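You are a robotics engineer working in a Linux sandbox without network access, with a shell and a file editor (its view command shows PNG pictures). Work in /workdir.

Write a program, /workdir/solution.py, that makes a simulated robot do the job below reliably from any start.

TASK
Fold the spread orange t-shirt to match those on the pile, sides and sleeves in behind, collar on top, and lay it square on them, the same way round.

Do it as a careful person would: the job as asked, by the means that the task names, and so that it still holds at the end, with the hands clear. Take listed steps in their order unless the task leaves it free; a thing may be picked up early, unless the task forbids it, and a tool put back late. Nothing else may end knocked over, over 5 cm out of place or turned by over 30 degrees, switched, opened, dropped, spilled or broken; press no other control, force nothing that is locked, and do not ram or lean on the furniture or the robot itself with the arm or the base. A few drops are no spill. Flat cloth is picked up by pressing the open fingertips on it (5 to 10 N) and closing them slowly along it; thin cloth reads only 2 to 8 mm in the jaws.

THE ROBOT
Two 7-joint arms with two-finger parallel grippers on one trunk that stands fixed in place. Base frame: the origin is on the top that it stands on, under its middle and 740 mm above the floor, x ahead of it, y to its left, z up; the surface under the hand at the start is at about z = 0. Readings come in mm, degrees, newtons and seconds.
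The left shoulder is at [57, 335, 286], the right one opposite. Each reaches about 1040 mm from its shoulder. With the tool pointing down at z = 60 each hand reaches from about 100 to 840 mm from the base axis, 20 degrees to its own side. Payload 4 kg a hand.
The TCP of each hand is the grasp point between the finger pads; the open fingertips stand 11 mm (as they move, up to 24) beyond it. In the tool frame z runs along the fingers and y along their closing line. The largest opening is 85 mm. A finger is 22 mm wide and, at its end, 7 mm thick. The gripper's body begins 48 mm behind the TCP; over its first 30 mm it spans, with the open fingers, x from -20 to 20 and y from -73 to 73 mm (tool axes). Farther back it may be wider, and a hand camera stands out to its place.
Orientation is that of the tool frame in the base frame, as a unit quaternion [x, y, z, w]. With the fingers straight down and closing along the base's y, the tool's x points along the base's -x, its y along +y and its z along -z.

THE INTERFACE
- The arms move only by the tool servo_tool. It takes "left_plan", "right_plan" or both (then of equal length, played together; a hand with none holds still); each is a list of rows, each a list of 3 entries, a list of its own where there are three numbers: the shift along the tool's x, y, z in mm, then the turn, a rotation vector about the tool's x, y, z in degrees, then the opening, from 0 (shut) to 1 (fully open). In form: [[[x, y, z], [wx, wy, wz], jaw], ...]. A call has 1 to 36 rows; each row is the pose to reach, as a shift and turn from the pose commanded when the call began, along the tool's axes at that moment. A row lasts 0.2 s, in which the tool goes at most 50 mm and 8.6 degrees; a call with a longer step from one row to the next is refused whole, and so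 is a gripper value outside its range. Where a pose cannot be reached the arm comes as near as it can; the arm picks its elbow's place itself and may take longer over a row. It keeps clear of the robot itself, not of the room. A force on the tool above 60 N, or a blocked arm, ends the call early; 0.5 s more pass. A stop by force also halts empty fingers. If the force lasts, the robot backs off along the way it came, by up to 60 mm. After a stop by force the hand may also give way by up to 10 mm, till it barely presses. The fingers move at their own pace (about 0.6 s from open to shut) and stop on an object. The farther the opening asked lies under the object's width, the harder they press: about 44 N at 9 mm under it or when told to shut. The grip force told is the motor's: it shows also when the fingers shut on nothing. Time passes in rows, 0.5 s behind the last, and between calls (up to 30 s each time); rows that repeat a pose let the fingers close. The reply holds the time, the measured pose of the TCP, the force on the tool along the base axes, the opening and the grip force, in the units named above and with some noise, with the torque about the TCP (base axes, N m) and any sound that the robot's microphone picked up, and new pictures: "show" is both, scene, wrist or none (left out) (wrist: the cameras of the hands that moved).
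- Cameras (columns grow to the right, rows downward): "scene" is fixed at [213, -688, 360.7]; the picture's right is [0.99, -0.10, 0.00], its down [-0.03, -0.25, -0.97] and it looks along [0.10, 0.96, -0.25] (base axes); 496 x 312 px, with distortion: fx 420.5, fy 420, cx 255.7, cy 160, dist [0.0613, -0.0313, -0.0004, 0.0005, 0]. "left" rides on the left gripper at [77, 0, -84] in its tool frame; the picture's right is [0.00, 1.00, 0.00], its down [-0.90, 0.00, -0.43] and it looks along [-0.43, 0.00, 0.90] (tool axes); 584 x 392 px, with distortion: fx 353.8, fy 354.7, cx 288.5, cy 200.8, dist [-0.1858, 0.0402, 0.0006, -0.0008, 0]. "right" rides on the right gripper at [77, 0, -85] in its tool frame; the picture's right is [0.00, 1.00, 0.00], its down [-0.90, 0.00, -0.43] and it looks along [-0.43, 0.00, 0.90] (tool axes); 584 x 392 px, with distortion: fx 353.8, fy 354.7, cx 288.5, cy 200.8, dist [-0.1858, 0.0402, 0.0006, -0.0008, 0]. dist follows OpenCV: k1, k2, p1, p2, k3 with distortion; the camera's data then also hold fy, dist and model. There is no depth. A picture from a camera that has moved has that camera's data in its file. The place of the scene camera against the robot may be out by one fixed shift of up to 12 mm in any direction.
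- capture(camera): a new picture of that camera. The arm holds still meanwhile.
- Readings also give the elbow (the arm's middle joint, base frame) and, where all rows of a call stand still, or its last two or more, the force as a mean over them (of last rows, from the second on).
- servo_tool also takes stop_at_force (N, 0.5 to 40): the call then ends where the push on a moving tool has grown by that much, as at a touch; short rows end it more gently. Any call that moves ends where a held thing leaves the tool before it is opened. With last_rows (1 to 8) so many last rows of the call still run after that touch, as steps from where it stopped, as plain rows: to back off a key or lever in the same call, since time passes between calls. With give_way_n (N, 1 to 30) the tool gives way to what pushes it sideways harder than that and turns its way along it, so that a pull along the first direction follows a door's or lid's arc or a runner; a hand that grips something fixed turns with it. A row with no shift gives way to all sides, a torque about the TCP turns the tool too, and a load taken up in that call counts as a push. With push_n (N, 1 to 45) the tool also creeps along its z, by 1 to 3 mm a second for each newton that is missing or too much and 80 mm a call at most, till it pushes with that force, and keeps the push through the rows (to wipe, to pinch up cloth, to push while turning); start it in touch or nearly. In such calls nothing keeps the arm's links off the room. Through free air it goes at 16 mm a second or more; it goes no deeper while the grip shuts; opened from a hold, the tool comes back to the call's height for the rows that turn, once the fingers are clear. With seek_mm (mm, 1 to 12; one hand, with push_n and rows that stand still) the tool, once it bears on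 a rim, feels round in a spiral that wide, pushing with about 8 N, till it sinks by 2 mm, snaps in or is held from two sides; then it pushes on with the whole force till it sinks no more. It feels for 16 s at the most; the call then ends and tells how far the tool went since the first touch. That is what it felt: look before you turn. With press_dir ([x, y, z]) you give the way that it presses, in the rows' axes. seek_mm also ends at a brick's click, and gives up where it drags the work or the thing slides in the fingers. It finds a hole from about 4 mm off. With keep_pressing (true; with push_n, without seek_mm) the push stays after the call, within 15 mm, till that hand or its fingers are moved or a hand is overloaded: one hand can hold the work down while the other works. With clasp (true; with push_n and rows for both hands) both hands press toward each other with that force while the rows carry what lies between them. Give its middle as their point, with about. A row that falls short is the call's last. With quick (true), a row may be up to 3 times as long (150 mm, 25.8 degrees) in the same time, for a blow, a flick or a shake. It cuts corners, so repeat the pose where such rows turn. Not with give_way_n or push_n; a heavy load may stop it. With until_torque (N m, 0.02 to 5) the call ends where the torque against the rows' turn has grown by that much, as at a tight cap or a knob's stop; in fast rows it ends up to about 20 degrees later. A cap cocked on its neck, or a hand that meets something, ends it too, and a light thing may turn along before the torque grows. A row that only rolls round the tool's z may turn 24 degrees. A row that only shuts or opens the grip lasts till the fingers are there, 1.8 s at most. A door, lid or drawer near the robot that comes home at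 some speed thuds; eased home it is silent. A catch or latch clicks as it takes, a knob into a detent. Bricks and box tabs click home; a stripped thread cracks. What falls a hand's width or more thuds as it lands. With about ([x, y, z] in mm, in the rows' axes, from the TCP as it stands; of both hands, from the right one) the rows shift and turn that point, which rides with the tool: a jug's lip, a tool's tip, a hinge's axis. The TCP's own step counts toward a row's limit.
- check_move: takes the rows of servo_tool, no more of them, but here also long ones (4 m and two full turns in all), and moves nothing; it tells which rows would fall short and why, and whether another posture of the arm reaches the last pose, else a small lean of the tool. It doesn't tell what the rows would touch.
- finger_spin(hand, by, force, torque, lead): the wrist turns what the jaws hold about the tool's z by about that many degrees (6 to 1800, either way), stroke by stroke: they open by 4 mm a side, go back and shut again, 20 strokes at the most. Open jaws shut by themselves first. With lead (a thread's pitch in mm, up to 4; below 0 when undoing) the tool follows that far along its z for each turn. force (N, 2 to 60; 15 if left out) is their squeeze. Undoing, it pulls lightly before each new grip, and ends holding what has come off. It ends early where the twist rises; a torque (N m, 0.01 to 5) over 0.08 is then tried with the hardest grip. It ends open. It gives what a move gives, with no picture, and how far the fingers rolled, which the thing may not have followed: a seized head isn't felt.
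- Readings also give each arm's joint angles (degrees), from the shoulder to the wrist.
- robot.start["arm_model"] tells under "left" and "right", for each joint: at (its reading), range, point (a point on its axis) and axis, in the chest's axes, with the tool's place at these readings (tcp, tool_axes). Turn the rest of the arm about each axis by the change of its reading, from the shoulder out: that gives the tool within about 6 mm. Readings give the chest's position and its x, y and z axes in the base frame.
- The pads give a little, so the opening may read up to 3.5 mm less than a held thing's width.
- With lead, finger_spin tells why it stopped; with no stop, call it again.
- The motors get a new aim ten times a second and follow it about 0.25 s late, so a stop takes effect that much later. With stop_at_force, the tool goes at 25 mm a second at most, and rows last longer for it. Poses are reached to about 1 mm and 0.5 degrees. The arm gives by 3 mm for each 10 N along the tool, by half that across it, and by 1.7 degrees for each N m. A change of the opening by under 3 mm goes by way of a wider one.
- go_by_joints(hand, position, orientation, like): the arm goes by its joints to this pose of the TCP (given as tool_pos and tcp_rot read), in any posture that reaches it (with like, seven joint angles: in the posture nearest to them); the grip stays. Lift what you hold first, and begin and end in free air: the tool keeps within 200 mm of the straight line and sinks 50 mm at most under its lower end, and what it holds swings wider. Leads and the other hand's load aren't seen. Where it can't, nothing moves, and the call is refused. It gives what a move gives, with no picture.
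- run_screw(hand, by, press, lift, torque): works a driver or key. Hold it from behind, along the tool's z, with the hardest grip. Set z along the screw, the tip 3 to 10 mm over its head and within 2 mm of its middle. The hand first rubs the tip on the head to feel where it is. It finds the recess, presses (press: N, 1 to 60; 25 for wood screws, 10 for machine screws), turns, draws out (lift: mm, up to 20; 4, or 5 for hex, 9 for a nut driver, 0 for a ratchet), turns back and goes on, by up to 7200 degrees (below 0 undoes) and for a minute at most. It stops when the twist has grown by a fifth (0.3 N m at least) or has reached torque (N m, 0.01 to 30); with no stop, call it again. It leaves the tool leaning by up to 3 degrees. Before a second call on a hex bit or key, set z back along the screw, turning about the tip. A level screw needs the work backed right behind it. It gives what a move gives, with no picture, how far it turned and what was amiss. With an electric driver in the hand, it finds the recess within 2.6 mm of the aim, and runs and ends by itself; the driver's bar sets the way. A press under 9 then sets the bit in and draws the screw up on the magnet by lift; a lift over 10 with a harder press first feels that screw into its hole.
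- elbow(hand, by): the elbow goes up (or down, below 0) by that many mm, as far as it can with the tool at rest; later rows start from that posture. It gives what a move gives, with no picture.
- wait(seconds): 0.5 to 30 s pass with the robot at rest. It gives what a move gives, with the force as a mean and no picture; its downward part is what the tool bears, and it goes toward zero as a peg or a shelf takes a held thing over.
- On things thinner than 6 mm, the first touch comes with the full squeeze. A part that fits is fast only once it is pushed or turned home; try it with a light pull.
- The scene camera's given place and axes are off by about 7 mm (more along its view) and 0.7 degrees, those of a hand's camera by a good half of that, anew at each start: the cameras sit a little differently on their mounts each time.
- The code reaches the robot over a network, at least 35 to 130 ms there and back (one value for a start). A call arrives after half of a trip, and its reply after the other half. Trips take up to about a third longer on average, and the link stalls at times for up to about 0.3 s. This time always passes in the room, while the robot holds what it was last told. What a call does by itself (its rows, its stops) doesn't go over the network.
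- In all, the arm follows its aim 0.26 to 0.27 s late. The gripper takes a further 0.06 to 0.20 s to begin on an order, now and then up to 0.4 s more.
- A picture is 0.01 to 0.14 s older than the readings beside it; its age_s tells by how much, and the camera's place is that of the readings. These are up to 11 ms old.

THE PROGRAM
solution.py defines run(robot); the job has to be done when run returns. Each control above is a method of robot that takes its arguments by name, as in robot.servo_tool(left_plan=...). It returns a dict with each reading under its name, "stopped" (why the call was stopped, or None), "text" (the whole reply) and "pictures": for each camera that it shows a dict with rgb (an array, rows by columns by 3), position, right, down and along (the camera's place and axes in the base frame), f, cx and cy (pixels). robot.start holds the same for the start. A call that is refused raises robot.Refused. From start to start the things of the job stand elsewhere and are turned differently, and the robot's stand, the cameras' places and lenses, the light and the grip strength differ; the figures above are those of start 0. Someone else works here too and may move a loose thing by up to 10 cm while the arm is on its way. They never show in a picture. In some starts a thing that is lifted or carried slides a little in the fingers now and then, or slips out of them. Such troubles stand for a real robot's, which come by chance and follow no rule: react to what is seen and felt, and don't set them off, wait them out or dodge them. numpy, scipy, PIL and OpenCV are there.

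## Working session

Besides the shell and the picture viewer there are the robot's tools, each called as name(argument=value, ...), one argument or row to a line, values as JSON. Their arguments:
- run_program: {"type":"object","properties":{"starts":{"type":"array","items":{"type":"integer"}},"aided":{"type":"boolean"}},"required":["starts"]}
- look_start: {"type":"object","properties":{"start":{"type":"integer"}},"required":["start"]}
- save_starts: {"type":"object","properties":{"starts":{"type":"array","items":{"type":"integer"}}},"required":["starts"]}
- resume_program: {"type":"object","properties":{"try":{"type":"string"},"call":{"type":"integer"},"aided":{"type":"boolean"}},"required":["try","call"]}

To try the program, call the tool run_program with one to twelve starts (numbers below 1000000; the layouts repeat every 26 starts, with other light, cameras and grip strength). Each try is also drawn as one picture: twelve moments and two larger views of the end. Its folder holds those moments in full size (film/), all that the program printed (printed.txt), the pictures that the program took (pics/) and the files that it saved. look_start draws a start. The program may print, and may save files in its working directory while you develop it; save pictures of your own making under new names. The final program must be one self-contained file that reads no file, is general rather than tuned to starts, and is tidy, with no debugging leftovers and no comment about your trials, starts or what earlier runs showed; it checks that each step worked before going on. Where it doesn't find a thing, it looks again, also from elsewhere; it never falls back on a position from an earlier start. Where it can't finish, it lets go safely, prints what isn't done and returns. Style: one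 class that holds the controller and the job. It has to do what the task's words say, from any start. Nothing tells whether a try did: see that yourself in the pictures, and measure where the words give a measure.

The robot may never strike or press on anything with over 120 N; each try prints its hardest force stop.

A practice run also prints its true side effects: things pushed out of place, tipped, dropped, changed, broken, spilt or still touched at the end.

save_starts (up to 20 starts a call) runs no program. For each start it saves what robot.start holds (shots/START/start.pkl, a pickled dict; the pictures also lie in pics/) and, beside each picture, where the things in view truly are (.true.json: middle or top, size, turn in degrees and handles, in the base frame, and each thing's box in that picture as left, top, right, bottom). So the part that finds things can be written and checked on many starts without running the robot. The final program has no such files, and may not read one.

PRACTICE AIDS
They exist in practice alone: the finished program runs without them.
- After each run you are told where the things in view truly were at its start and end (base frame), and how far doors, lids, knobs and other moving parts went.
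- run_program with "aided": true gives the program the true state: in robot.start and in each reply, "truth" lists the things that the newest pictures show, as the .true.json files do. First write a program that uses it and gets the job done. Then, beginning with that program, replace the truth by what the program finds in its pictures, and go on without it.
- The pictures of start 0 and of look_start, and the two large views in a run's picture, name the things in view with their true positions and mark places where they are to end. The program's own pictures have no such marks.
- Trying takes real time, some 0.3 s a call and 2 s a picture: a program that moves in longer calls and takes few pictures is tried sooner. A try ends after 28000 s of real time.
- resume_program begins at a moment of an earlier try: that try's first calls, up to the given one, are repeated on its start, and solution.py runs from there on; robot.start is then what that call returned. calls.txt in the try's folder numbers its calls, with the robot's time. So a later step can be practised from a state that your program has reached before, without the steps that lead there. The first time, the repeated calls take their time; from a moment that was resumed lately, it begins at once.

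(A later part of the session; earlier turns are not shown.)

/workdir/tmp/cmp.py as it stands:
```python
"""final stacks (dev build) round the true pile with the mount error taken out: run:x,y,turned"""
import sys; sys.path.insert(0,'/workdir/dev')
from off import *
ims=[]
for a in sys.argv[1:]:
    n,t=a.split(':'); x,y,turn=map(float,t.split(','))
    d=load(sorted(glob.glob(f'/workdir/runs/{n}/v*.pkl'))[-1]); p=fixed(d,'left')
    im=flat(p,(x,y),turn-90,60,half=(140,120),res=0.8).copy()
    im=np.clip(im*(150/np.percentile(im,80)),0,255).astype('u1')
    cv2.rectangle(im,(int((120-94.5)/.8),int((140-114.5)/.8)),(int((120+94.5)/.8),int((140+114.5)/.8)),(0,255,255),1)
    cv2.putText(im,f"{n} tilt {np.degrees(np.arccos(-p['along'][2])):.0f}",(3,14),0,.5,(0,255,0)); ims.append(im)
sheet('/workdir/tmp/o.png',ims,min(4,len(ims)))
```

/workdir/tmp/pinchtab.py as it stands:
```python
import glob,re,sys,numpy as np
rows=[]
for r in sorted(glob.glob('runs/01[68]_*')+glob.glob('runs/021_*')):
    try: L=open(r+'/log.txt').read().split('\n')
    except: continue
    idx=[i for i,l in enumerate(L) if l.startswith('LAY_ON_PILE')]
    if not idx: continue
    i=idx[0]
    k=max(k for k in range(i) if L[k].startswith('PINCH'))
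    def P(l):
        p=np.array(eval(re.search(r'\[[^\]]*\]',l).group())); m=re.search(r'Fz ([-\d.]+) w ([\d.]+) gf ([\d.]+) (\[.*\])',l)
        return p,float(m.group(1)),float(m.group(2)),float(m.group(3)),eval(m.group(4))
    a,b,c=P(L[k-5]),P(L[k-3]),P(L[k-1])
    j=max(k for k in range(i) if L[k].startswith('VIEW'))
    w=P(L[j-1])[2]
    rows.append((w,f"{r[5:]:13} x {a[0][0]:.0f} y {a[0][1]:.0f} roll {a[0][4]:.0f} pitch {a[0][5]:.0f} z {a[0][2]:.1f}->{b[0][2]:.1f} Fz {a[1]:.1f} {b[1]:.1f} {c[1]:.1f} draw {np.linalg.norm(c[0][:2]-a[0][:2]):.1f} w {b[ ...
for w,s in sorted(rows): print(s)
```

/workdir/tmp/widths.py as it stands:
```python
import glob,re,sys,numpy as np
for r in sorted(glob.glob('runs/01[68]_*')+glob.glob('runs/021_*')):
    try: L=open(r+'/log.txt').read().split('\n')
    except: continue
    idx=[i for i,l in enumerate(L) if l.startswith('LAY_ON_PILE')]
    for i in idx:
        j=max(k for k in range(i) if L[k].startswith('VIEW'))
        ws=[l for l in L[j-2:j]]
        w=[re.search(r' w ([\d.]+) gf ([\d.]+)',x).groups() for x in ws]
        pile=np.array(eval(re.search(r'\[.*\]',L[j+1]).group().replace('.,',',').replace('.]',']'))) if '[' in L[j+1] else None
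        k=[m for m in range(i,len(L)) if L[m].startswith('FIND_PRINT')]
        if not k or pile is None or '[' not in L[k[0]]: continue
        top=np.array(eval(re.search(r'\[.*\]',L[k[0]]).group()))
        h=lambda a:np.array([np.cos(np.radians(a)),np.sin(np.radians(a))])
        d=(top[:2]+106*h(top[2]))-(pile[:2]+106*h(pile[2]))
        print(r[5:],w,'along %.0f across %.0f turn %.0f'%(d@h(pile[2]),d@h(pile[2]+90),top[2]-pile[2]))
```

```bash
cd /workdir; ls runs | tail -3; cut -c1-170 runs/022_start401/log.txt; grep -n "0.4 \* lean" dev/core.py
```

```text
021_start409
021_start414
022_start401
   play t=148.9 rows=26 gap=3   
       l [366.8,94.5,137.7,264.2,7.9,0.2] Fz 0.4 w 42.3 gf 0.0 [69,22,36,120,-15,36,-108]
       r [354.5,-46.7,141.3,-95.6,6.3,16.5] Fz -0.5 w 41.9 gf 0.0 [2,26,-47,123,31,25,15]
VIEW 1 t=148.9 real=542 ['left', 'right'] 12.0
STRAY 12.0 0
UNMOVED -> True
   play t=150.5 rows=3 gap=3   
       l [369.6,96.8,67.6,264.6,8.2,-0.2] Fz -0.5 w 42.3 gf 0.1 [60,31,27,124,-25,22,-100]
       r [356.1,-51.3,71.6,-95.6,5.8,16.1] Fz 0.8 w 41.9 gf 0.1 [16,32,-29,128,42,11,6]
   play t=151.5 rows=2 gap=2   
       l [365.9,96.9,43.,264.7,7.8,-0.3] Fz 0.4 w 42.3 gf 0.1 [57,34,22,125,-28,18,-98]
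   play t=153.3 rows=6 gap=16 push  
       l [366.1,96.6,26.8,264.6,8.,-0.3] Fz 3.5 w 42.8 gf 0.8 [55,36,20,126,-29,15,-96]
   play t=155.1 rows=6 gap=2 push  
       l [367.,96.,25.8,264.7,8.3,-0.4] Fz 6.7 w 43.2 gf 1.0 [55,36,19,126,-30,14,-96]
   play t=157.6 rows=7 gap=4 push  
       l [382.8,94.1,30.1,264.9,8.3,-0.3] Fz 8.3 w 10.3 gf 4.9 [55,37,21,123,-29,17,-96]
   play t=158.9 rows=1 gap=0   
       l [383.1,94.2,30.2,264.9,8.3,-0.4] Fz 9.0 w 8.0 gf 19.0 [54,36,21,123,-29,17,-96]
PINCH -> True
   play t=159.9 rows=2 gap=1   
       r [354.1,-49.4,44.6,-95.6,5.8,15.9] Fz 0.1 w 41.9 gf 0.1 [24,34,-18,129,44,4,3]
   play t=161.7 rows=6 gap=17 push  
       r [354.4,-49.3,27.7,-95.5,5.9,16.1] Fz 2.1 w 41.9 gf 0.5 [29,36,-12,130,45,-1,3]
   play t=163.5 rows=6 gap=1 push  
       r [354.7,-49.1,26.8,-95.5,5.9,16.1] Fz 7.6 w 41.9 gf 1.0 [29,37,-12,130,45,-1,3]
   play t=165.5 rows=7 gap=2 push  
       r [368.6,-49.9,28.2,-95.7,6.2,16.2] Fz 7.5 w 10.1 gf 3.5 [26,37,-14,128,46,1,4]
   play t=166.5 rows=1 gap=1   
       r [369.9,-50.4,28.3,-95.7,6.2,16.2] Fz 7.3 w 7.1 gf 16.6 [25,37,-15,128,46,1,4]
PINCH -> True
   play t=171.0 rows=18 gap=6   
       l [546.,78.1,273.,264.3,-0.4,0.4] Fz -0.6 w 7.3 gf 17.6 [43,36,31,65,-17,84,-99]
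       r [530.,-72.1,277.9,-95.6,-0.2,39.5] Fz 0.7 w 6.3 gf 16.2 [-34,58,-90,92,37,55,34]
   play t=175.7 rows=20 gap=4   
       l [200.4,383.7,279.5,281.3,-0.1,0.1] Fz -0.3 w 7.3 gf 17.2 [33,-28,29,128,14,77,-111]
       r [230.6,230.4,277.1,-78.7,0.,40.4] Fz -0.1 w 6.3 gf 16.0 [16,42,-74,99,41,32,2]
VIEW 2 t=175.7 real=743 ['left'] 42.0
FIND_PRINT -> [189.6,310.1,11.8,90.,90.,212.]
   play t=182.7 rows=23 gap=2   
       l [362.5,415.7,77.3,281.2,-25.8,0.1] Fz -0.1 w 7.3 gf 17.1 [2,41,26,106,-14,63,-71]
       r [389.6,263.9,80.1,-78.7,-25.8,39.8] Fz -0.4 w 6.1 gf 14.9 [18,84,-76,61,35,57,32]
   play t=185.5 rows=9 gap=2   
       l [373.7,419.6,173.7,281.1,-25.7,-0.] Fz -0.2 w 29.5 gf 0.2 [4,32,28,99,-9,78,-74]
       r [402.7,248.1,170.4,-78.7,-25.7,39.8] Fz -0.7 w 30.1 gf 0.0 [16,76,-79,59,32,64,29]
LAY_ON_PILE -> True
   play t=190.1 rows=20 gap=3   
       l [429.4,333.,352.2,180.,0.3,-5.2] Fz -0.6 w 85.3 gf 0.1 [6,11,9,86,-2,88,3]
       r [430.9,-342.,331.7,-129.9,-0.2,-0.1] Fz 0.8 w 85.0 gf 0.0 [-56,32,-88,91,32,88,18]
VIEW 3 t=190.1 real=813 ['left'] 62.0
FIND_PRINT -> [173.,315.4,10.8,90.,90.,212.]
STRAY 35.0 0
LIES_SQUARE -> True
END [173.,315.4,10.8,90.,90.,212.] [189.4,311.3,11.3,90.,90.,212.]
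774:                                               hand_yaw, 42.0, 0.4 * lean - 7 * outward, floor, thick=14.0)
```

View /workdir/runs/022_start401/film.png

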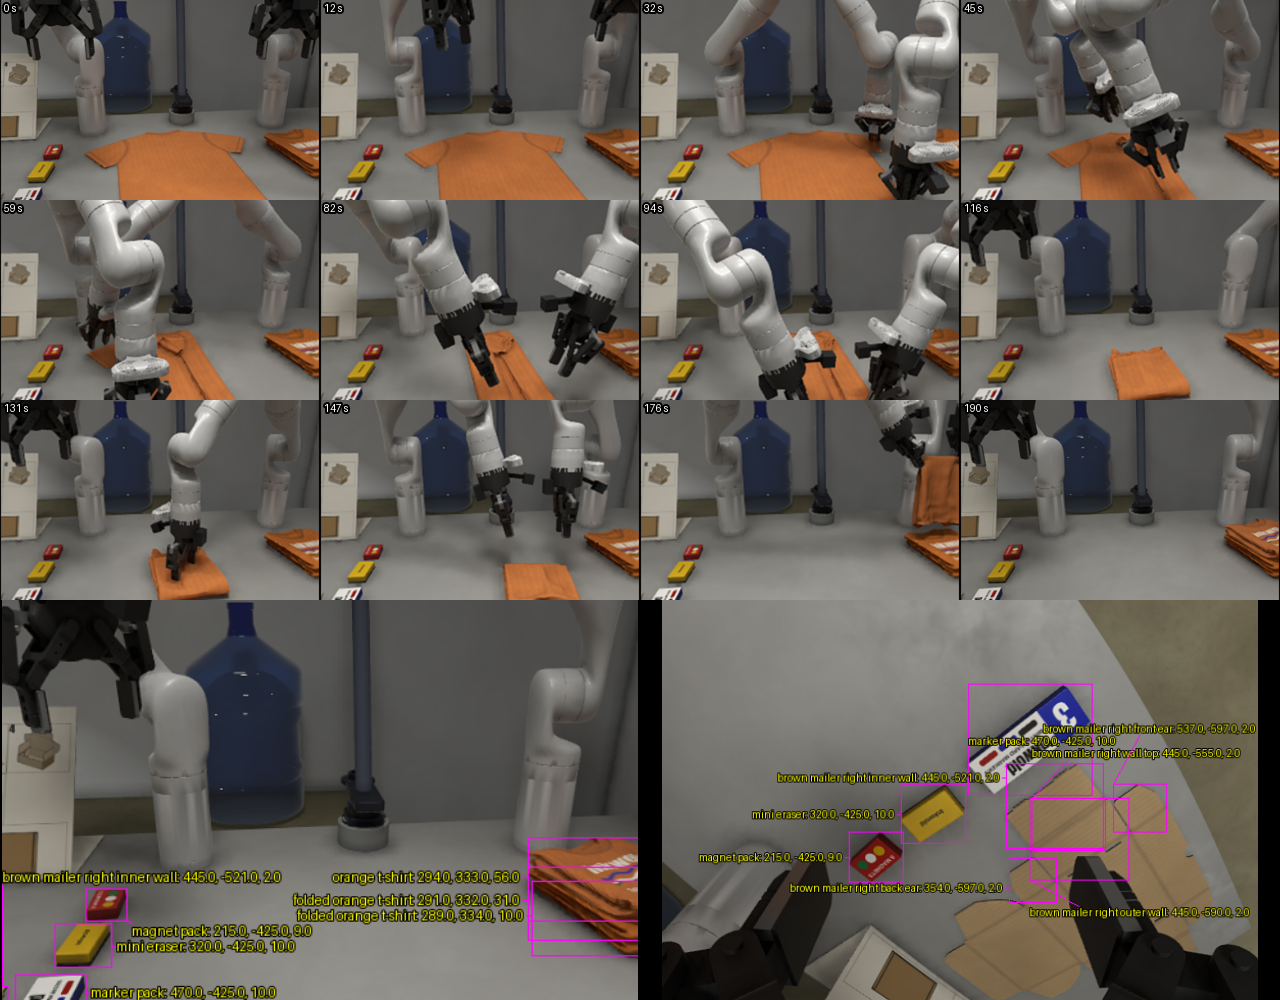

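```bash
cd /workdir; python3 dev/sim.py 1 9 -3 2>&1 | tail -8 | cut -c1-200; cat dev/core.py dev/wrap.py > solution.py; cp dev/core.py dev/core_023.py
```

```text
1 t 159.8 calls 71 views 13 [-1.9  2.   0. ]
9 t 154.4 calls 68 views 13 [-2.6 -0.9  0. ]
-3 t 159.0 calls 69 views 13 [-2.4  1.3 -0.1]
```

run_program(
  starts=[533,534,535,536,537,538,539,540,541,542,543,544],
)

```text
start 533: the program ran to its end; ended at 204 s after 97 calls; force stops 0; side effects: none; picture: runs/023_start533/film.png
truly, at the start (base frame, mm): orange t-shirt middle [317.0, 0.0, 2.0]; marker pack middle [470.0, -425.0, 10.0], turned -180.0 degrees; mini eraser middle [320.0, -425.0, 10.0], turned 176.0 degrees; folded orange t-shirt middle [317.0, 335.0, 31.0], turned 118.0 degrees; folded orange t-shirt middle [315.0, 346.0, 10.0], turned 116.0 degrees; brown mailer right inner wall middle [445.0, -521.0, 2.0], turned to 0.0 degrees (shut 90.0, open 0.0); brown mailer right wall top middle [445.0, -555.0, 2.0], turned to 0.0 degrees (shut 90.0, open 0.0); magnet pack middle [215.0, -425.0, 9.0], turned -177.0 degrees; brown mailer right outer wall middle [445.0, -590.0, 2.0], turned to 0.0 degrees (shut 90.0, open 0.0); brown mailer right front ear middle [537.0, -597.0, 2.0], turned to -0.0 degrees (shut 90.0, open 0.0); brown mailer right back ear middle [354.0, -597.0, 2.0], turned to 0.0 degrees (shut 90.0, open 0.0)
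truly, at the end (base frame, mm): orange t-shirt middle [330.0, 340.0, 56.0]; marker pack middle [470.0, -425.0, 10.0], turned -180.0 degrees; mini eraser middle [320.0, -425.0, 10.0], turned 176.0 degrees; folded orange t-shirt middle [317.0, 335.0, 31.0], turned 118.0 degrees; folded orange t-shirt middle [315.0, 346.0, 10.0], turned 116.0 degrees; brown mailer right inner wall middle [445.0, -521.0, 2.0], turned to 0.0 degrees (shut 90.0, open 0.0); magnet pack middle [215.0, -425.0, 9.0], turned -177.0 degrees; brown mailer right wall top middle [445.0, -555.0, 2.0], turned to 0.0 degrees (shut 90.0, open 0.0); brown mailer right outer wall middle [445.0, -590.0, 2.0], turned to 0.0 degrees (shut 90.0, open 0.0); brown mailer right back ear middle [354.0, -597.0, 2.0], turned to 0.0 degrees (shut 90.0, open 0.0); brown mailer right front ear middle [537.0, -597.0, 2.0], turned to -0.0 degrees (shut 90.0, open 0.0)
truly, parts that move: brown mailer right inner wall turns from 90 (shut) to 0 (open) degrees: 0 at the start, 0 to 0 on the way, 0 at the end; brown mailer right wall top turns from 90 (shut) to 0 (open) degrees: 0 at the start, 0 to 0 on the way, 0 at the end; brown mailer right outer wall turns from 90 (shut) to 0 (open) degrees: 0 at the start, 0 to 0 on the way, 0 at the end; brown mailer right front ear turns from 90 (shut) to 0 (open) degrees: -0 at the start, -0 to -0 on the way, -0 at the end; brown mailer right back ear turns from 90 (shut) to 0 (open) degrees: 0 at the start, 0 to 0 on the way, 0 at the end; brown mailer right lid wing turns from 90 (shut) to 0 (open) degrees: 0 at the start, 0 to 0 on the way, 0 at the end

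start 534: the program ran to its end; ended at 219 s after 97 calls; force stops 0; side effects: none; picture: runs/023_start534/film.png
truly, at the start (base frame, mm): orange t-shirt middle [304.0, 59.0, 2.0]; folded orange t-shirt middle [414.0, 473.0, 31.0], turned 86.0 degrees; folded orange t-shirt middle [416.0, 485.0, 10.0], turned 83.0 degrees; marker pack middle [470.0, -325.0, 10.0], turned -180.0 degrees; mini eraser middle [320.0, -325.0, 10.0], turned 176.0 degrees; brown mailer right inner wall middle [445.0, -421.0, 2.0], turned to 0.0 degrees (shut 90.0, open 0.0); magnet pack middle [215.0, -325.0, 9.0], turned -177.0 degrees; brown mailer right wall top middle [445.0, -455.0, 2.0], turned to 0.0 degrees (shut 90.0, open 0.0); brown mailer right outer wall middle [445.0, -490.0, 2.0], turned to 0.0 degrees (shut 90.0, open 0.0)
truly, at the end (base frame, mm): orange t-shirt middle [417.0, 474.0, 55.0]; marker pack middle [470.0, -325.0, 10.0], turned -180.0 degrees; brown mailer right inner wall middle [445.0, -421.0, 2.0], turned to 0.0 degrees (shut 90.0, open 0.0); mini eraser middle [320.0, -325.0, 10.0], turned 176.0 degrees; brown mailer right wall top middle [445.0, -455.0, 2.0], turned to 0.0 degrees (shut 90.0, open 0.0); folded orange t-shirt middle [414.0, 473.0, 31.0], turned 86.0 degrees; brown mailer right outer wall middle [445.0, -490.0, 2.0], turned to 0.0 degrees (shut 90.0, open 0.0); brown mailer right back ear middle [353.0, -497.0, 2.0], turned to 0.0 degrees (shut 90.0, open 0.0); folded orange t-shirt middle [416.0, 485.0, 10.0], turned 83.0 degrees; brown mailer right front ear middle [537.0, -497.0, 2.0], turned to -0.0 degrees (shut 90.0, open 0.0); magnet pack middle [215.0, -325.0, 9.0], turned -177.0 degrees; brown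 mailer right lid wing middle [260.0, -509.0, 2.0], turned to 0.0 degrees (shut 90.0, open 0.0); brown mailer middle [445.0, -620.0, 2.0], turned 90.0 degrees; brown mailer back wall middle [352.0, -620.0, 2.0], turned to -0.0 degrees (shut 90.0, open 0.0); brown mailer front wall middle [538.0, -620.0, 2.0], turned to 0.0 degrees (shut 90.0, open 0.0)
truly, parts that move: brown mailer right inner wall turns from 90 (shut) to 0 (open) degrees: 0 at the start, 0 to 0 on the way, 0 at the end; brown mailer right wall top turns from 90 (shut) to 0 (open) degrees: 0 at the start, 0 to 0 on the way, 0 at the end; brown mailer right outer wall turns from 90 (shut) to 0 (open) degrees: 0 at the start, 0 to 0 on the way, 0 at the end; brown mailer right back ear turns from 90 (shut) to 0 (open) degrees: 0 at the start, 0 to 0 on the way, 0 at the end; brown mailer right lid wing turns from 90 (shut) to 0 (open) degrees: 0 at the start, 0 to 0 on the way, 0 at the end; brown mailer right front ear turns from 90 (shut) to 0 (open) degrees: -0 at the start, -0 to -0 on the way, -0 at the end; brown mailer back wall turns from 90 (shut) to 0 (open) degrees: -0 at the start, -0 to -0 on the way, -0 at the end; brown mailer front wall turns from 90 (shut) to 0 (open) degrees: 0 at the start, 0 to 0 on the way, 0 at the end

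start 535: the program ran to its end; ended at 182 s after 95 calls; force stops 0; side effects: none; picture: runs/023_start535/film.png
truly, at the start (base frame, mm): orange t-shirt middle [268.0, 40.0, 2.0]; marker pack middle [420.0, -375.0, 10.0], turned -180.0 degrees; mini eraser middle [270.0, -375.0, 10.0], turned 176.0 degrees; folded orange t-shirt middle [312.0, 454.0, 31.0], turned 97.0 degrees; brown mailer right inner wall middle [395.0, -471.0, 2.0], turned to 0.0 degrees (shut 90.0, open 0.0); folded orange t-shirt middle [309.0, 458.0, 10.0], turned 95.0 degrees
truly, at the end (base frame, mm): orange t-shirt middle [317.0, 454.0, 55.0]; marker pack middle [420.0, -375.0, 10.0], turned -180.0 degrees; folded orange t-shirt middle [312.0, 454.0, 31.0], turned 97.0 degrees; brown mailer right inner wall middle [395.0, -471.0, 2.0], turned to 0.0 degrees (shut 90.0, open 0.0); mini eraser middle [270.0, -375.0, 10.0], turned 176.0 degrees; brown mailer right wall top middle [395.0, -505.0, 2.0], turned to 0.0 degrees (shut 90.0, open 0.0); folded orange t-shirt middle [309.0, 458.0, 10.0], turned 95.0 degrees; brown mailer right outer wall middle [395.0, -540.0, 2.0], turned to 0.0 degrees (shut 90.0, open 0.0); brown mailer right front ear middle [487.0, -547.0, 2.0], turned to -0.0 degrees (shut 90.0, open 0.0); brown mailer right back ear middle [304.0, -547.0, 2.0], turned to 0.0 degrees (shut 90.0, open 0.0); magnet pack middle [165.0, -375.0, 9.0], turned -177.0 degrees
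truly, parts that move: brown mailer right inner wall turns from 90 (shut) to 0 (open) degrees: 0 at the start, 0 to 0 on the way, 0 at the end; brown mailer right wall top turns from 90 (shut) to 0 (open) degrees: 0 at the start, 0 to 0 on the way, 0 at the end; brown mailer right back ear turns from 90 (shut) to 0 (open) degrees: 0 at the start, 0 to 0 on the way, 0 at the end; brown mailer right lid wing turns from 90 (shut) to 0 (open) degrees: 0 at the start, 0 to 0 on the way, 0 at the end; brown mailer right outer wall turns from 90 (shut) to 0 (open) degrees: 0 at the start, 0 to 0 on the way, 0 at the end; brown mailer right front ear turns from 90 (shut) to 0 (open) degrees: -0 at the start, -0 to -0 on the way, -0 at the end

start 536: the program ran to its end; ended at 208 s after 97 calls; force stops 0; side effects: none; picture: runs/023_start536/film.png
truly, at the start (base frame, mm): orange t-shirt middle [293.0, -12.0, 2.0]; marker pack middle [420.0, -375.0, 10.0], turned -180.0 degrees; folded orange t-shirt middle [269.0, 449.0, 31.0], turned 93.0 degrees; folded orange t-shirt middle [269.0, 456.0, 10.0], turned 90.0 degrees; mini eraser middle [270.0, -375.0, 10.0], turned 176.0 degrees; brown mailer right inner wall middle [395.0, -471.0, 2.0], turned to 0.0 degrees (shut 90.0, open 0.0); magnet pack middle [165.0, -375.0, 9.0], turned -177.0 degrees
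truly, at the end (base frame, mm): orange t-shirt middle [271.0, 447.0, 54.0]; marker pack middle [420.0, -375.0, 10.0], turned -180.0 degrees; folded orange t-shirt middle [269.0, 449.0, 31.0], turned 93.0 degrees; brown mailer right inner wall middle [395.0, -471.0, 2.0], turned to 0.0 degrees (shut 90.0, open 0.0); mini eraser middle [270.0, -375.0, 10.0], turned 176.0 degrees; brown mailer right wall top middle [395.0, -505.0, 2.0], turned to 0.0 degrees (shut 90.0, open 0.0); brown mailer right outer wall middle [395.0, -540.0, 2.0], turned to 0.0 degrees (shut 90.0, open 0.0); brown mailer right front ear middle [487.0, -548.0, 2.0], turned to -0.0 degrees (shut 90.0, open 0.0); brown mailer right back ear middle [303.0, -548.0, 2.0], turned to 0.0 degrees (shut 90.0, open 0.0); magnet pack middle [165.0, -375.0, 9.0], turned -177.0 degrees
truly, parts that move: brown mailer right inner wall turns from 90 (shut) to 0 (open) degrees: 0 at the start, 0 to 0 on the way, 0 at the end; brown mailer right wall top turns from 90 (shut) to 0 (open) degrees: 0 at the start, 0 to 0 on the way, 0 at the end; brown mailer right back ear turns from 90 (shut) to 0 (open) degrees: 0 at the start, 0 to 0 on the way, 0 at the end; brown mailer right lid wing turns from 90 (shut) to 0 (open) degrees: 0 at the start, 0 to 0 on the way, 0 at the end; brown mailer right outer wall turns from 90 (shut) to 0 (open) degrees: 0 at the start, 0 to 0 on the way, 0 at the end; brown mailer right front ear turns from 90 (shut) to 0 (open) degrees: -0 at the start, -0 to -0 on the way, -0 at the end; brown mailer lid turns from 90 (shut) to 0 (open) degrees: -0 at the start, -0 to -0 on the way, -0 at the end; brown mailer back wall turns from 90 (shut) to 0 (open) degrees: -0 at the start,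 -0 to -0 on the way, -0 at the end

start 537: the program ran to its end; ended at 203 s after 96 calls; force stops 0; side effects: none; picture: runs/023_start537/film.png
truly, at the start (base frame, mm): orange t-shirt middle [251.0, 31.0, 2.0]; folded orange t-shirt middle [363.0, 382.0, 31.0], turned 75.0 degrees; marker pack middle [420.0, -375.0, 10.0], turned -180.0 degrees; folded orange t-shirt middle [368.0, 390.0, 10.0], turned 72.0 degrees; mini eraser middle [270.0, -375.0, 10.0], turned 176.0 degrees; brown mailer right inner wall middle [395.0, -471.0, 2.0], turned to 0.0 degrees (shut 90.0, open 0.0); magnet pack middle [165.0, -375.0, 9.0], turned -177.0 degrees
truly, at the end (base frame, mm): orange t-shirt middle [368.0, 380.0, 56.0]; marker pack middle [420.0, -375.0, 10.0], turned -180.0 degrees; folded orange t-shirt middle [363.0, 382.0, 31.0], turned 75.0 degrees; brown mailer right inner wall middle [395.0, -471.0, 2.0], turned to 0.0 degrees (shut 90.0, open 0.0); mini eraser middle [270.0, -375.0, 10.0], turned 176.0 degrees; brown mailer right wall top middle [395.0, -505.0, 2.0], turned to 0.0 degrees (shut 90.0, open 0.0); folded orange t-shirt middle [368.0, 390.0, 10.0], turned 72.0 degrees; brown mailer right outer wall middle [395.0, -540.0, 2.0], turned to 0.0 degrees (shut 90.0, open 0.0); brown mailer right front ear middle [487.0, -547.0, 2.0], turned to -0.0 degrees (shut 90.0, open 0.0); brown mailer right back ear middle [304.0, -547.0, 2.0], turned to 0.0 degrees (shut 90.0, open 0.0); magnet pack middle [165.0, -375.0, 9.0], turned -177.0 degrees
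truly, parts that move: brown mailer right inner wall turns from 90 (shut) to 0 (open) degrees: 0 at the start, 0 to 0 on the way, 0 at the end; brown mailer right wall top turns from 90 (shut) to 0 (open) degrees: 0 at the start, 0 to 0 on the way, 0 at the end; brown mailer right lid wing turns from 90 (shut) to 0 (open) degrees: 0 at the start, 0 to 0 on the way, 0 at the end; brown mailer right back ear turns from 90 (shut) to 0 (open) degrees: 0 at the start, 0 to 0 on the way, 0 at the end; brown mailer right outer wall turns from 90 (shut) to 0 (open) degrees: 0 at the start, 0 to 0 on the way, 0 at the end; brown mailer right front ear turns from 90 (shut) to 0 (open) degrees: -0 at the start, -0 to -0 on the way, -0 at the end

start 538: the program ran to its end; ended at 199 s after 96 calls; force stops 0; side effects: none; picture: runs/023_start538/film.png
truly, at the start (base frame, mm): orange t-shirt middle [331.0, 12.0, 2.0]; marker pack middle [470.0, -425.0, 10.0], turned -180.0 degrees; folded orange t-shirt middle [306.0, 353.0, 31.0], turned 104.0 degrees; mini eraser middle [320.0, -425.0, 10.0], turned 176.0 degrees; folded orange t-shirt middle [304.0, 355.0, 10.0], turned 102.0 degrees; brown mailer right inner wall middle [445.0, -521.0, 2.0], turned to 0.0 degrees (shut 90.0, open 0.0); brown mailer right wall top middle [445.0, -555.0, 2.0], turned to 0.0 degrees (shut 90.0, open 0.0); magnet pack middle [215.0, -425.0, 9.0], turned -177.0 degrees
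truly, at the end (base frame, mm): orange t-shirt middle [305.0, 354.0, 55.0]; marker pack middle [470.0, -425.0, 10.0], turned -180.0 degrees; mini eraser middle [320.0, -425.0, 10.0], turned 176.0 degrees; folded orange t-shirt middle [306.0, 353.0, 31.0], turned 104.0 degrees; folded orange t-shirt middle [304.0, 355.0, 10.0], turned 102.0 degrees; brown mailer right inner wall middle [445.0, -521.0, 2.0], turned to 0.0 degrees (shut 90.0, open 0.0); brown mailer right wall top middle [445.0, -555.0, 2.0], turned to 0.0 degrees (shut 90.0, open 0.0); magnet pack middle [215.0, -425.0, 9.0], turned -177.0 degrees; brown mailer right outer wall middle [445.0, -590.0, 2.0], turned to 0.0 degrees (shut 90.0, open 0.0); brown mailer right back ear middle [354.0, -597.0, 2.0], turned to 0.0 degrees (shut 90.0, open 0.0); brown mailer right front ear middle [537.0, -597.0, 2.0], turned to -0.0 degrees (shut 90.0, open 0.0)
truly, parts that move: brown mailer right inner wall turns from 90 (shut) to 0 (open) degrees: 0 at the start, 0 to 0 on the way, 0 at the end; brown mailer right wall top turns from 90 (shut) to 0 (open) degrees: 0 at the start, 0 to 0 on the way, 0 at the end; brown mailer right outer wall turns from 90 (shut) to 0 (open) degrees: 0 at the start, 0 to 0 on the way, 0 at the end; brown mailer right back ear turns from 90 (shut) to 0 (open) degrees: 0 at the start, 0 to 0 on the way, 0 at the end; brown mailer right lid wing turns from 90 (shut) to 0 (open) degrees: 0 at the start, 0 to 0 on the way, 0 at the end; brown mailer right front ear turns from 90 (shut) to 0 (open) degrees: -0 at the start, -0 to -0 on the way, -0 at the end

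start 539: the program ran to its end; ended at 202 s after 97 calls; force stops 0; side effects: none; picture: runs/023_start539/film.png
truly, at the start (base frame, mm): orange t-shirt middle [299.0, 25.0, 2.0]; marker pack middle [470.0, -375.0, 10.0], turned -180.0 degrees; mini eraser middle [320.0, -375.0, 10.0], turned 176.0 degrees; brown mailer right inner wall middle [445.0, -471.0, 2.0], turned to 0.0 degrees (shut 90.0, open 0.0); folded orange t-shirt middle [362.0, 387.0, 31.0], turned 88.0 degrees; brown mailer right wall top middle [445.0, -505.0, 2.0], turned to 0.0 degrees (shut 90.0, open 0.0); folded orange t-shirt middle [363.0, 398.0, 10.0], turned 86.0 degrees; magnet pack middle [215.0, -375.0, 9.0], turned -177.0 degrees; brown mailer right outer wall middle [445.0, -540.0, 2.0], turned to 0.0 degrees (shut 90.0, open 0.0); brown mailer right front ear middle [537.0, -547.0, 2.0], turned to -0.0 degrees (shut 90.0, open 0.0); brown mailer right back ear middle [354.0, -547.0, 2.0], turned to 0.0 degrees (shut 90.0, open 0.0)
truly, at the end (base frame, mm): orange t-shirt middle [374.0, 382.0, 55.0]; marker pack middle [470.0, -375.0, 10.0], turned -180.0 degrees; mini eraser middle [320.0, -375.0, 10.0], turned 176.0 degrees; folded orange t-shirt middle [362.0, 387.0, 31.0], turned 88.0 degrees; brown mailer right inner wall middle [445.0, -471.0, 2.0], turned to 0.0 degrees (shut 90.0, open 0.0); brown mailer right wall top middle [445.0, -505.0, 2.0], turned to 0.0 degrees (shut 90.0, open 0.0); folded orange t-shirt middle [363.0, 398.0, 10.0], turned 86.0 degrees; brown mailer right outer wall middle [445.0, -540.0, 2.0], turned to 0.0 degrees (shut 90.0, open 0.0); magnet pack middle [215.0, -375.0, 9.0], turned -177.0 degrees; brown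 mailer right back ear middle [354.0, -547.0, 2.0], turned to 0.0 degrees (shut 90.0, open 0.0); brown mailer right front ear middle [537.0, -547.0, 2.0], turned to -0.0 degrees (shut 90.0, open 0.0); brown mailer right lid wing middle [260.0, -559.0, 2.0], turned to 0.0 degrees (shut 90.0, open 0.0)
truly, parts that move: brown mailer right inner wall turns from 90 (shut) to 0 (open) degrees: 0 at the start, 0 to 0 on the way, 0 at the end; brown mailer right wall top turns from 90 (shut) to 0 (open) degrees: 0 at the start, 0 to 0 on the way, 0 at the end; brown mailer right outer wall turns from 90 (shut) to 0 (open) degrees: 0 at the start, 0 to 0 on the way, 0 at the end; brown mailer right front ear turns from 90 (shut) to 0 (open) degrees: -0 at the start, -0 to -0 on the way, -0 at the end; brown mailer right back ear turns from 90 (shut) to 0 (open) degrees: 0 at the start, 0 to 0 on the way, 0 at the end; brown mailer right lid wing turns from 90 (shut) to 0 (open) degrees: 0 at the start, 0 to 0 on the way, 0 at the end

start 540: the program ran to its end; ended at 209 s after 97 calls; force stops 0; side effects: none; picture: runs/023_start540/film.png
truly, at the start (base frame, mm): orange t-shirt middle [261.0, -27.0, 2.0]; marker pack middle [420.0, -375.0, 10.0], turned -180.0 degrees; folded orange t-shirt middle [316.0, 478.0, 31.0], turned 87.0 degrees; folded orange t-shirt middle [318.0, 490.0, 10.0], turned 84.0 degrees; mini eraser middle [270.0, -375.0, 10.0], turned 176.0 degrees; brown mailer right inner wall middle [395.0, -471.0, 2.0], turned to 0.0 degrees (shut 90.0, open 0.0); magnet pack middle [165.0, -375.0, 9.0], turned -177.0 degrees
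truly, at the end (base frame, mm): orange t-shirt middle [322.0, 479.0, 55.0]; marker pack middle [420.0, -375.0, 10.0], turned -180.0 degrees; folded orange t-shirt middle [316.0, 478.0, 31.0], turned 87.0 degrees; brown mailer right inner wall middle [395.0, -471.0, 2.0], turned to 0.0 degrees (shut 90.0, open 0.0); mini eraser middle [270.0, -375.0, 10.0], turned 176.0 degrees; brown mailer right wall top middle [395.0, -505.0, 2.0], turned to 0.0 degrees (shut 90.0, open 0.0); folded orange t-shirt middle [318.0, 490.0, 10.0], turned 84.0 degrees; brown mailer right outer wall middle [395.0, -540.0, 2.0], turned to 0.0 degrees (shut 90.0, open 0.0); brown mailer right front ear middle [487.0, -548.0, 2.0], turned to -0.0 degrees (shut 90.0, open 0.0); brown mailer right back ear middle [303.0, -548.0, 2.0], turned to 0.0 degrees (shut 90.0, open 0.0); magnet pack middle [165.0, -375.0, 9.0], turned -177.0 degrees
truly, parts that move: brown mailer right inner wall turns from 90 (shut) to 0 (open) degrees: 0 at the start, 0 to 0 on the way, 0 at the end; brown mailer right lid wing turns from 90 (shut) to 0 (open) degrees: 0 at the start, 0 to 0 on the way, 0 at the end; brown mailer right back ear turns from 90 (shut) to 0 (open) degrees: 0 at the start, 0 to 0 on the way, 0 at the end; brown mailer right wall top turns from 90 (shut) to 0 (open) degrees: 0 at the start, 0 to 0 on the way, 0 at the end; brown mailer right outer wall turns from 90 (shut) to 0 (open) degrees: 0 at the start, 0 to 0 on the way, 0 at the end; brown mailer right front ear turns from 90 (shut) to 0 (open) degrees: -0 at the start, -0 to -0 on the way, -0 at the end; brown mailer lid turns from 90 (shut) to 0 (open) degrees: -0 at the start, -0 to -0 on the way, -0 at the end; brown mailer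 tuck flap turns from 90 (shut) to 0 (open) degrees: -0 at the start, -0 to -0 on the way, -0 at the end

start 541: the program ran to its end; ended at 212 s after 97 calls; force stops 0; side effects: none; picture: runs/023_start541/film.png
truly, at the start (base frame, mm): orange t-shirt middle [320.0, -14.0, 2.0]; folded orange t-shirt middle [341.0, 411.0, 31.0], turned 100.0 degrees; folded orange t-shirt middle [339.0, 413.0, 10.0], turned 98.0 degrees; marker pack middle [470.0, -375.0, 10.0], turned -180.0 degrees; mini eraser middle [320.0, -375.0, 10.0], turned 176.0 degrees; magnet pack middle [215.0, -375.0, 9.0], turned -177.0 degrees; brown mailer right inner wall middle [445.0, -471.0, 2.0], turned to 0.0 degrees (shut 90.0, open 0.0)
truly, at the end (base frame, mm): orange t-shirt middle [347.0, 406.0, 55.0]; marker pack middle [470.0, -375.0, 10.0], turned -180.0 degrees; mini eraser middle [320.0, -375.0, 10.0], turned 176.0 degrees; brown mailer right inner wall middle [445.0, -471.0, 2.0], turned to 0.0 degrees (shut 90.0, open 0.0); folded orange t-shirt middle [341.0, 411.0, 31.0], turned 100.0 degrees; brown mailer right wall top middle [445.0, -505.0, 2.0], turned to 0.0 degrees (shut 90.0, open 0.0); folded orange t-shirt middle [339.0, 413.0, 10.0], turned 98.0 degrees; brown mailer right outer wall middle [445.0, -540.0, 2.0], turned to 0.0 degrees (shut 90.0, open 0.0); magnet pack middle [215.0, -375.0, 9.0], turned -177.0 degrees; brown mailer right back ear middle [354.0, -547.0, 2.0], turned to 0.0 degrees (shut 90.0, open 0.0); brown mailer right front ear middle [537.0, -547.0, 2.0], turned to -0.0 degrees (shut 90.0, open 0.0); brown mailer right lid wing middle [260.0, -559.0, 2.0], turned to 0.0 degrees (shut 90.0, open 0.0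)
truly, parts that move: brown mailer right inner wall turns from 90 (shut) to 0 (open) degrees: 0 at the start, 0 to 0 on the way, 0 at the end; brown mailer right wall top turns from 90 (shut) to 0 (open) degrees: 0 at the start, 0 to 0 on the way, 0 at the end; brown mailer right back ear turns from 90 (shut) to 0 (open) degrees: 0 at the start, 0 to 0 on the way, 0 at the end; brown mailer right lid wing turns from 90 (shut) to 0 (open) degrees: 0 at the start, 0 to 0 on the way, 0 at the end; brown mailer right outer wall turns from 90 (shut) to 0 (open) degrees: 0 at the start, 0 to 0 on the way, 0 at the end; brown mailer right front ear turns from 90 (shut) to 0 (open) degrees: -0 at the start, -0 to -0 on the way, -0 at the end; brown mailer lid turns from 90 (shut) to 0 (open) degrees: -0 at the start, -0 to -0 on the way, -0 at the end; brown mailer back wall turns from 90 (shut) to 0 (open) degrees: -0 at the start, -0 to -0 on the way, -0 at the end

start 542: the program ran to its end; ended at 191 s after 96 calls; force stops 0; side effects: none; picture: runs/023_start542/film.png
truly, at the start (base frame, mm): orange t-shirt middle [289.0, -8.0, 2.0]; folded orange t-shirt middle [374.0, 346.0, 31.0], turned 111.0 degrees; folded orange t-shirt middle [372.0, 353.0, 10.0], turned 108.0 degrees; marker pack middle [420.0, -375.0, 10.0], turned -180.0 degrees; mini eraser middle [270.0, -375.0, 10.0], turned 176.0 degrees
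truly, at the end (base frame, mm): orange t-shirt middle [380.0, 345.0, 55.0]; marker pack middle [420.0, -375.0, 10.0], turned -180.0 degrees; folded orange t-shirt middle [374.0, 346.0, 31.0], turned 111.0 degrees; brown mailer right inner wall middle [395.0, -471.0, 2.0], turned to 0.0 degrees (shut 90.0, open 0.0); mini eraser middle [270.0, -375.0, 10.0], turned 176.0 degrees; brown mailer right wall top middle [395.0, -505.0, 2.0], turned to 0.0 degrees (shut 90.0, open 0.0); folded orange t-shirt middle [372.0, 353.0, 10.0], turned 108.0 degrees; brown mailer right outer wall middle [395.0, -540.0, 2.0], turned to 0.0 degrees (shut 90.0, open 0.0); brown mailer right front ear middle [487.0, -548.0, 2.0], turned to -0.0 degrees (shut 90.0, open 0.0); brown mailer right back ear middle [303.0, -548.0, 2.0], turned to 0.0 degrees (shut 90.0, open 0.0); magnet pack middle [165.0, -375.0, 9.0], turned -177.0 degrees
truly, parts that move: brown mailer right inner wall turns from 90 (shut) to 0 (open) degrees: 0 at the start, 0 to 0 on the way, 0 at the end; brown mailer right wall top turns from 90 (shut) to 0 (open) degrees: 0 at the start, 0 to 0 on the way, 0 at the end; brown mailer right back ear turns from 90 (shut) to 0 (open) degrees: 0 at the start, 0 to 0 on the way, 0 at the end; brown mailer right lid wing turns from 90 (shut) to 0 (open) degrees: 0 at the start, 0 to 0 on the way, 0 at the end; brown mailer right outer wall turns from 90 (shut) to 0 (open) degrees: 0 at the start, 0 to 0 on the way, 0 at the end; brown mailer right front ear turns from 90 (shut) to 0 (open) degrees: -0 at the start, -0 to -0 on the way, -0 at the end; brown mailer lid turns from 90 (shut) to 0 (open) degrees: -0 at the start, -0 to -0 on the way, -0 at the end; brown mailer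 back wall turns from 90 (shut) to 0 (open) degrees: -0 at the start, -0 to -0 on the way, -0 at the end

start 543: the program ran to its end; ended at 172 s after 92 calls; force stops 0; side effects: none; picture: runs/023_start543/film.png
truly, at the start (base frame, mm): orange t-shirt middle [330.0, -4.0, 2.0]; marker pack middle [470.0, -375.0, 10.0], turned -180.0 degrees; folded orange t-shirt middle [405.0, 447.0, 31.0], turned 60.0 degrees; mini eraser middle [320.0, -375.0, 10.0], turned 176.0 degrees; folded orange t-shirt middle [412.0, 449.0, 10.0], turned 57.0 degrees; magnet pack middle [215.0, -375.0, 9.0], turned -177.0 degrees; brown mailer right inner wall middle [445.0, -471.0, 2.0], turned to 0.0 degrees (shut 90.0, open 0.0)
truly, at the end (base frame, mm): orange t-shirt middle [407.0, 444.0, 53.0]; marker pack middle [470.0, -375.0, 10.0], turned -180.0 degrees; mini eraser middle [320.0, -375.0, 10.0], turned 176.0 degrees; brown mailer right inner wall middle [445.0, -471.0, 2.0], turned to 0.0 degrees (shut 90.0, open 0.0); folded orange t-shirt middle [405.0, 447.0, 31.0], turned 60.0 degrees; brown mailer right wall top middle [445.0, -505.0, 2.0], turned to 0.0 degrees (shut 90.0, open 0.0); folded orange t-shirt middle [412.0, 449.0, 10.0], turned 57.0 degrees; brown mailer right outer wall middle [445.0, -540.0, 2.0], turned to 0.0 degrees (shut 90.0, open 0.0); magnet pack middle [215.0, -375.0, 9.0], turned -177.0 degrees; brown mailer right back ear middle [354.0, -547.0, 2.0], turned to 0.0 degrees (shut 90.0, open 0.0); brown mailer right front ear middle [537.0, -547.0, 2.0], turned to -0.0 degrees (shut 90.0, open 0.0); brown mailer right lid wing middle [260.0, -559.0, 2.0], turned to 0.0 degrees (shut 90.0, open 0.0)
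truly, parts that move: brown mailer right inner wall turns from 90 (shut) to 0 (open) degrees: 0 at the start, 0 to 0 on the way, 0 at the end; brown mailer right wall top turns from 90 (shut) to 0 (open) degrees: 0 at the start, 0 to 0 on the way, 0 at the end; brown mailer right back ear turns from 90 (shut) to 0 (open) degrees: 0 at the start, 0 to 0 on the way, 0 at the end; brown mailer right lid wing turns from 90 (shut) to 0 (open) degrees: 0 at the start, 0 to 0 on the way, 0 at the end; brown mailer right outer wall turns from 90 (shut) to 0 (open) degrees: 0 at the start, 0 to 0 on the way, 0 at the end; brown mailer right front ear turns from 90 (shut) to 0 (open) degrees: -0 at the start, -0 to -0 on the way, -0 at the end; brown mailer lid turns from 90 (shut) to 0 (open) degrees: -0 at the start, -0 to -0 on the way, -0 at the end

start 544: the program ran to its end; ended at 201 s after 94 calls; force stops 0; side effects: none; picture: runs/023_start544/film.png
truly, at the start (base frame, mm): orange t-shirt middle [300.0, 58.0, 2.0]; marker pack middle [470.0, -325.0, 10.0], turned -180.0 degrees; folded orange t-shirt middle [356.0, 476.0, 31.0], turned 90.0 degrees; mini eraser middle [320.0, -325.0, 10.0], turned 176.0 degrees; folded orange t-shirt middle [357.0, 485.0, 10.0], turned 87.0 degrees; brown mailer right inner wall middle [445.0, -421.0, 2.0], turned to 0.0 degrees (shut 90.0, open 0.0); brown mailer right wall top middle [445.0, -455.0, 2.0], turned to 0.0 degrees (shut 90.0, open 0.0)
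truly, at the end (base frame, mm): orange t-shirt middle [359.0, 479.0, 54.0]; marker pack middle [470.0, -325.0, 10.0], turned -180.0 degrees; brown mailer right inner wall middle [445.0, -421.0, 2.0], turned to 0.0 degrees (shut 90.0, open 0.0); mini eraser middle [320.0, -325.0, 10.0], turned 176.0 degrees; brown mailer right wall top middle [445.0, -455.0, 2.0], turned to 0.0 degrees (shut 90.0, open 0.0); folded orange t-shirt middle [356.0, 476.0, 31.0], turned 90.0 degrees; brown mailer right outer wall middle [445.0, -490.0, 2.0], turned to 0.0 degrees (shut 90.0, open 0.0); brown mailer right back ear middle [353.0, -497.0, 2.0], turned to 0.0 degrees (shut 90.0, open 0.0); folded orange t-shirt middle [357.0, 485.0, 10.0], turned 87.0 degrees; brown mailer right front ear middle [537.0, -497.0, 2.0], turned to -0.0 degrees (shut 90.0, open 0.0); magnet pack middle [215.0, -325.0, 9.0], turned -177.0 degrees; brown mailer right lid wing middle [260.0, -509.0, 2.0], turned to 0.0 degrees (shut 90.0, open 0.0); brown mailer middle [445.0, -620.0, 2.0], turned 90.0 degrees; brown mailer back wall middle [352.0, -620.0, 2.0], turned to -0.0 degrees (shut 90.0, open 0.0); brown mailer front wall middle [538.0, -620.0, 2.0], turned to 0.0 degrees (shut 90.0, open 0.0)
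truly, parts that move: brown mailer right inner wall turns from 90 (shut) to 0 (open) degrees: 0 at the start, 0 to 0 on the way, 0 at the end; brown mailer right wall top turns from 90 (shut) to 0 (open) degrees: 0 at the start, 0 to 0 on the way, 0 at the end; brown mailer right lid wing turns from 90 (shut) to 0 (open) degrees: 0 at the start, 0 to 0 on the way, 0 at the end; brown mailer right back ear turns from 90 (shut) to 0 (open) degrees: 0 at the start, 0 to 0 on the way, 0 at the end; brown mailer right outer wall turns from 90 (shut) to 0 (open) degrees: 0 at the start, 0 to 0 on the way, 0 at the end; brown mailer right front ear turns from 90 (shut) to 0 (open) degrees: -0 at the start, -0 to -0 on the way, -0 at the end; brown mailer back wall turns from 90 (shut) to 0 (open) degrees: -0 at the start, -0 to -0 on the way, -0 at the end; brown mailer front wall turns from 90 (shut) to 0 (open) degrees: 0 at the start, 0 to 0 on the way, 0 at the end
```

```bash
cd /workdir; for r in runs/023_*; do echo -n "$r: "; cat $r/printed.txt; grep -v '^   ' $r/log.txt | grep -E 'TUCK|PUT_BACK|DEEPER|False|LIES_SQ' | tr '\n' ' '; grep -cE 'STOP|ODD' $r/log.txt; done; sed -i "s#glob.glob('runs/01\[68\]_\*')+glob.glob('runs/021_\*')#glob.glob('runs/'+sys.argv[1]+'_*')#" tmp/widths.py tmp/pinchtab.py; python3 tmp/widths.py 023; python3 tmp/cmp.py 023_start533:317,335,118 023_start534:414,473,86 023_start535:312,454,97 023_start536:269,449,93 023_start537:363,382,75 023_start538:306,353,104 023_start539:362,387,88 023_start540:316,478,87 023_start541:341,411,100 023_start542:374,346,111 023_start543:405,447,60 023_start544:356,476,90
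```

```text
runs/023_start533: DEEPER 6.6 LIES_SQUARE -> True 0
runs/023_start534: LIES_SQUARE -> True 0
runs/023_start535: LIES_SQUARE -> True 0
runs/023_start536: LIES_SQUARE -> True 0
runs/023_start537: LIES_SQUARE -> True 0
runs/023_start538: DEEPER 21.1 LIES_SQUARE -> True 0
runs/023_start539: DEEPER 3.8 LIES_SQUARE -> True 0
runs/023_start540: LIES_SQUARE -> True 0
runs/023_start541: LIES_SQUARE -> True 0
runs/023_start542: LIES_SQUARE -> True 0
runs/023_start543: LIES_SQUARE -> True 0
runs/023_start544: LIES_SQUARE -> True 0
023_start533 [('7.3', '20.6'), ('6.4', '17.2')] along 2 across 6 turn -0
023_start534 [('7.1', '16.4'), ('5.3', '33.0')] along -18 across 10 turn -5
023_start535 [('6.7', '23.6'), ('4.6', '42.6')] along -9 across 8 turn 0
023_start536 [('7.1', '18.0'), ('6.3', '14.1')] along -13 across -9 turn 1
023_start537 [('6.9', '26.8'), ('6.4', '25.2')] along -6 across 6 turn -0
023_start538 [('6.6', '27.5'), ('6.2', '14.4')] along -14 across 9 turn -7
023_start539 [('7.4', '17.4'), ('7.6', '21.2')] along -2 across -3 turn 6
023_start540 [('6.3', '20.9'), ('6.0', '23.1')] along -7 across 9 turn -3
023_start541 [('6.1', '21.5'), ('6.6', '19.9')] along -5 across -15 turn 3
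023_start542 [('7.4', '18.2'), ('6.9', '19.6')] along -4 across -7 turn 4
023_start543 [('6.0', '20.1'), ('5.7', '20.3')] along -7 across -1 turn -1
023_start544 [('7.6', '24.9'), ('6.1', '16.0')] along -15 across 3 turn -2
```

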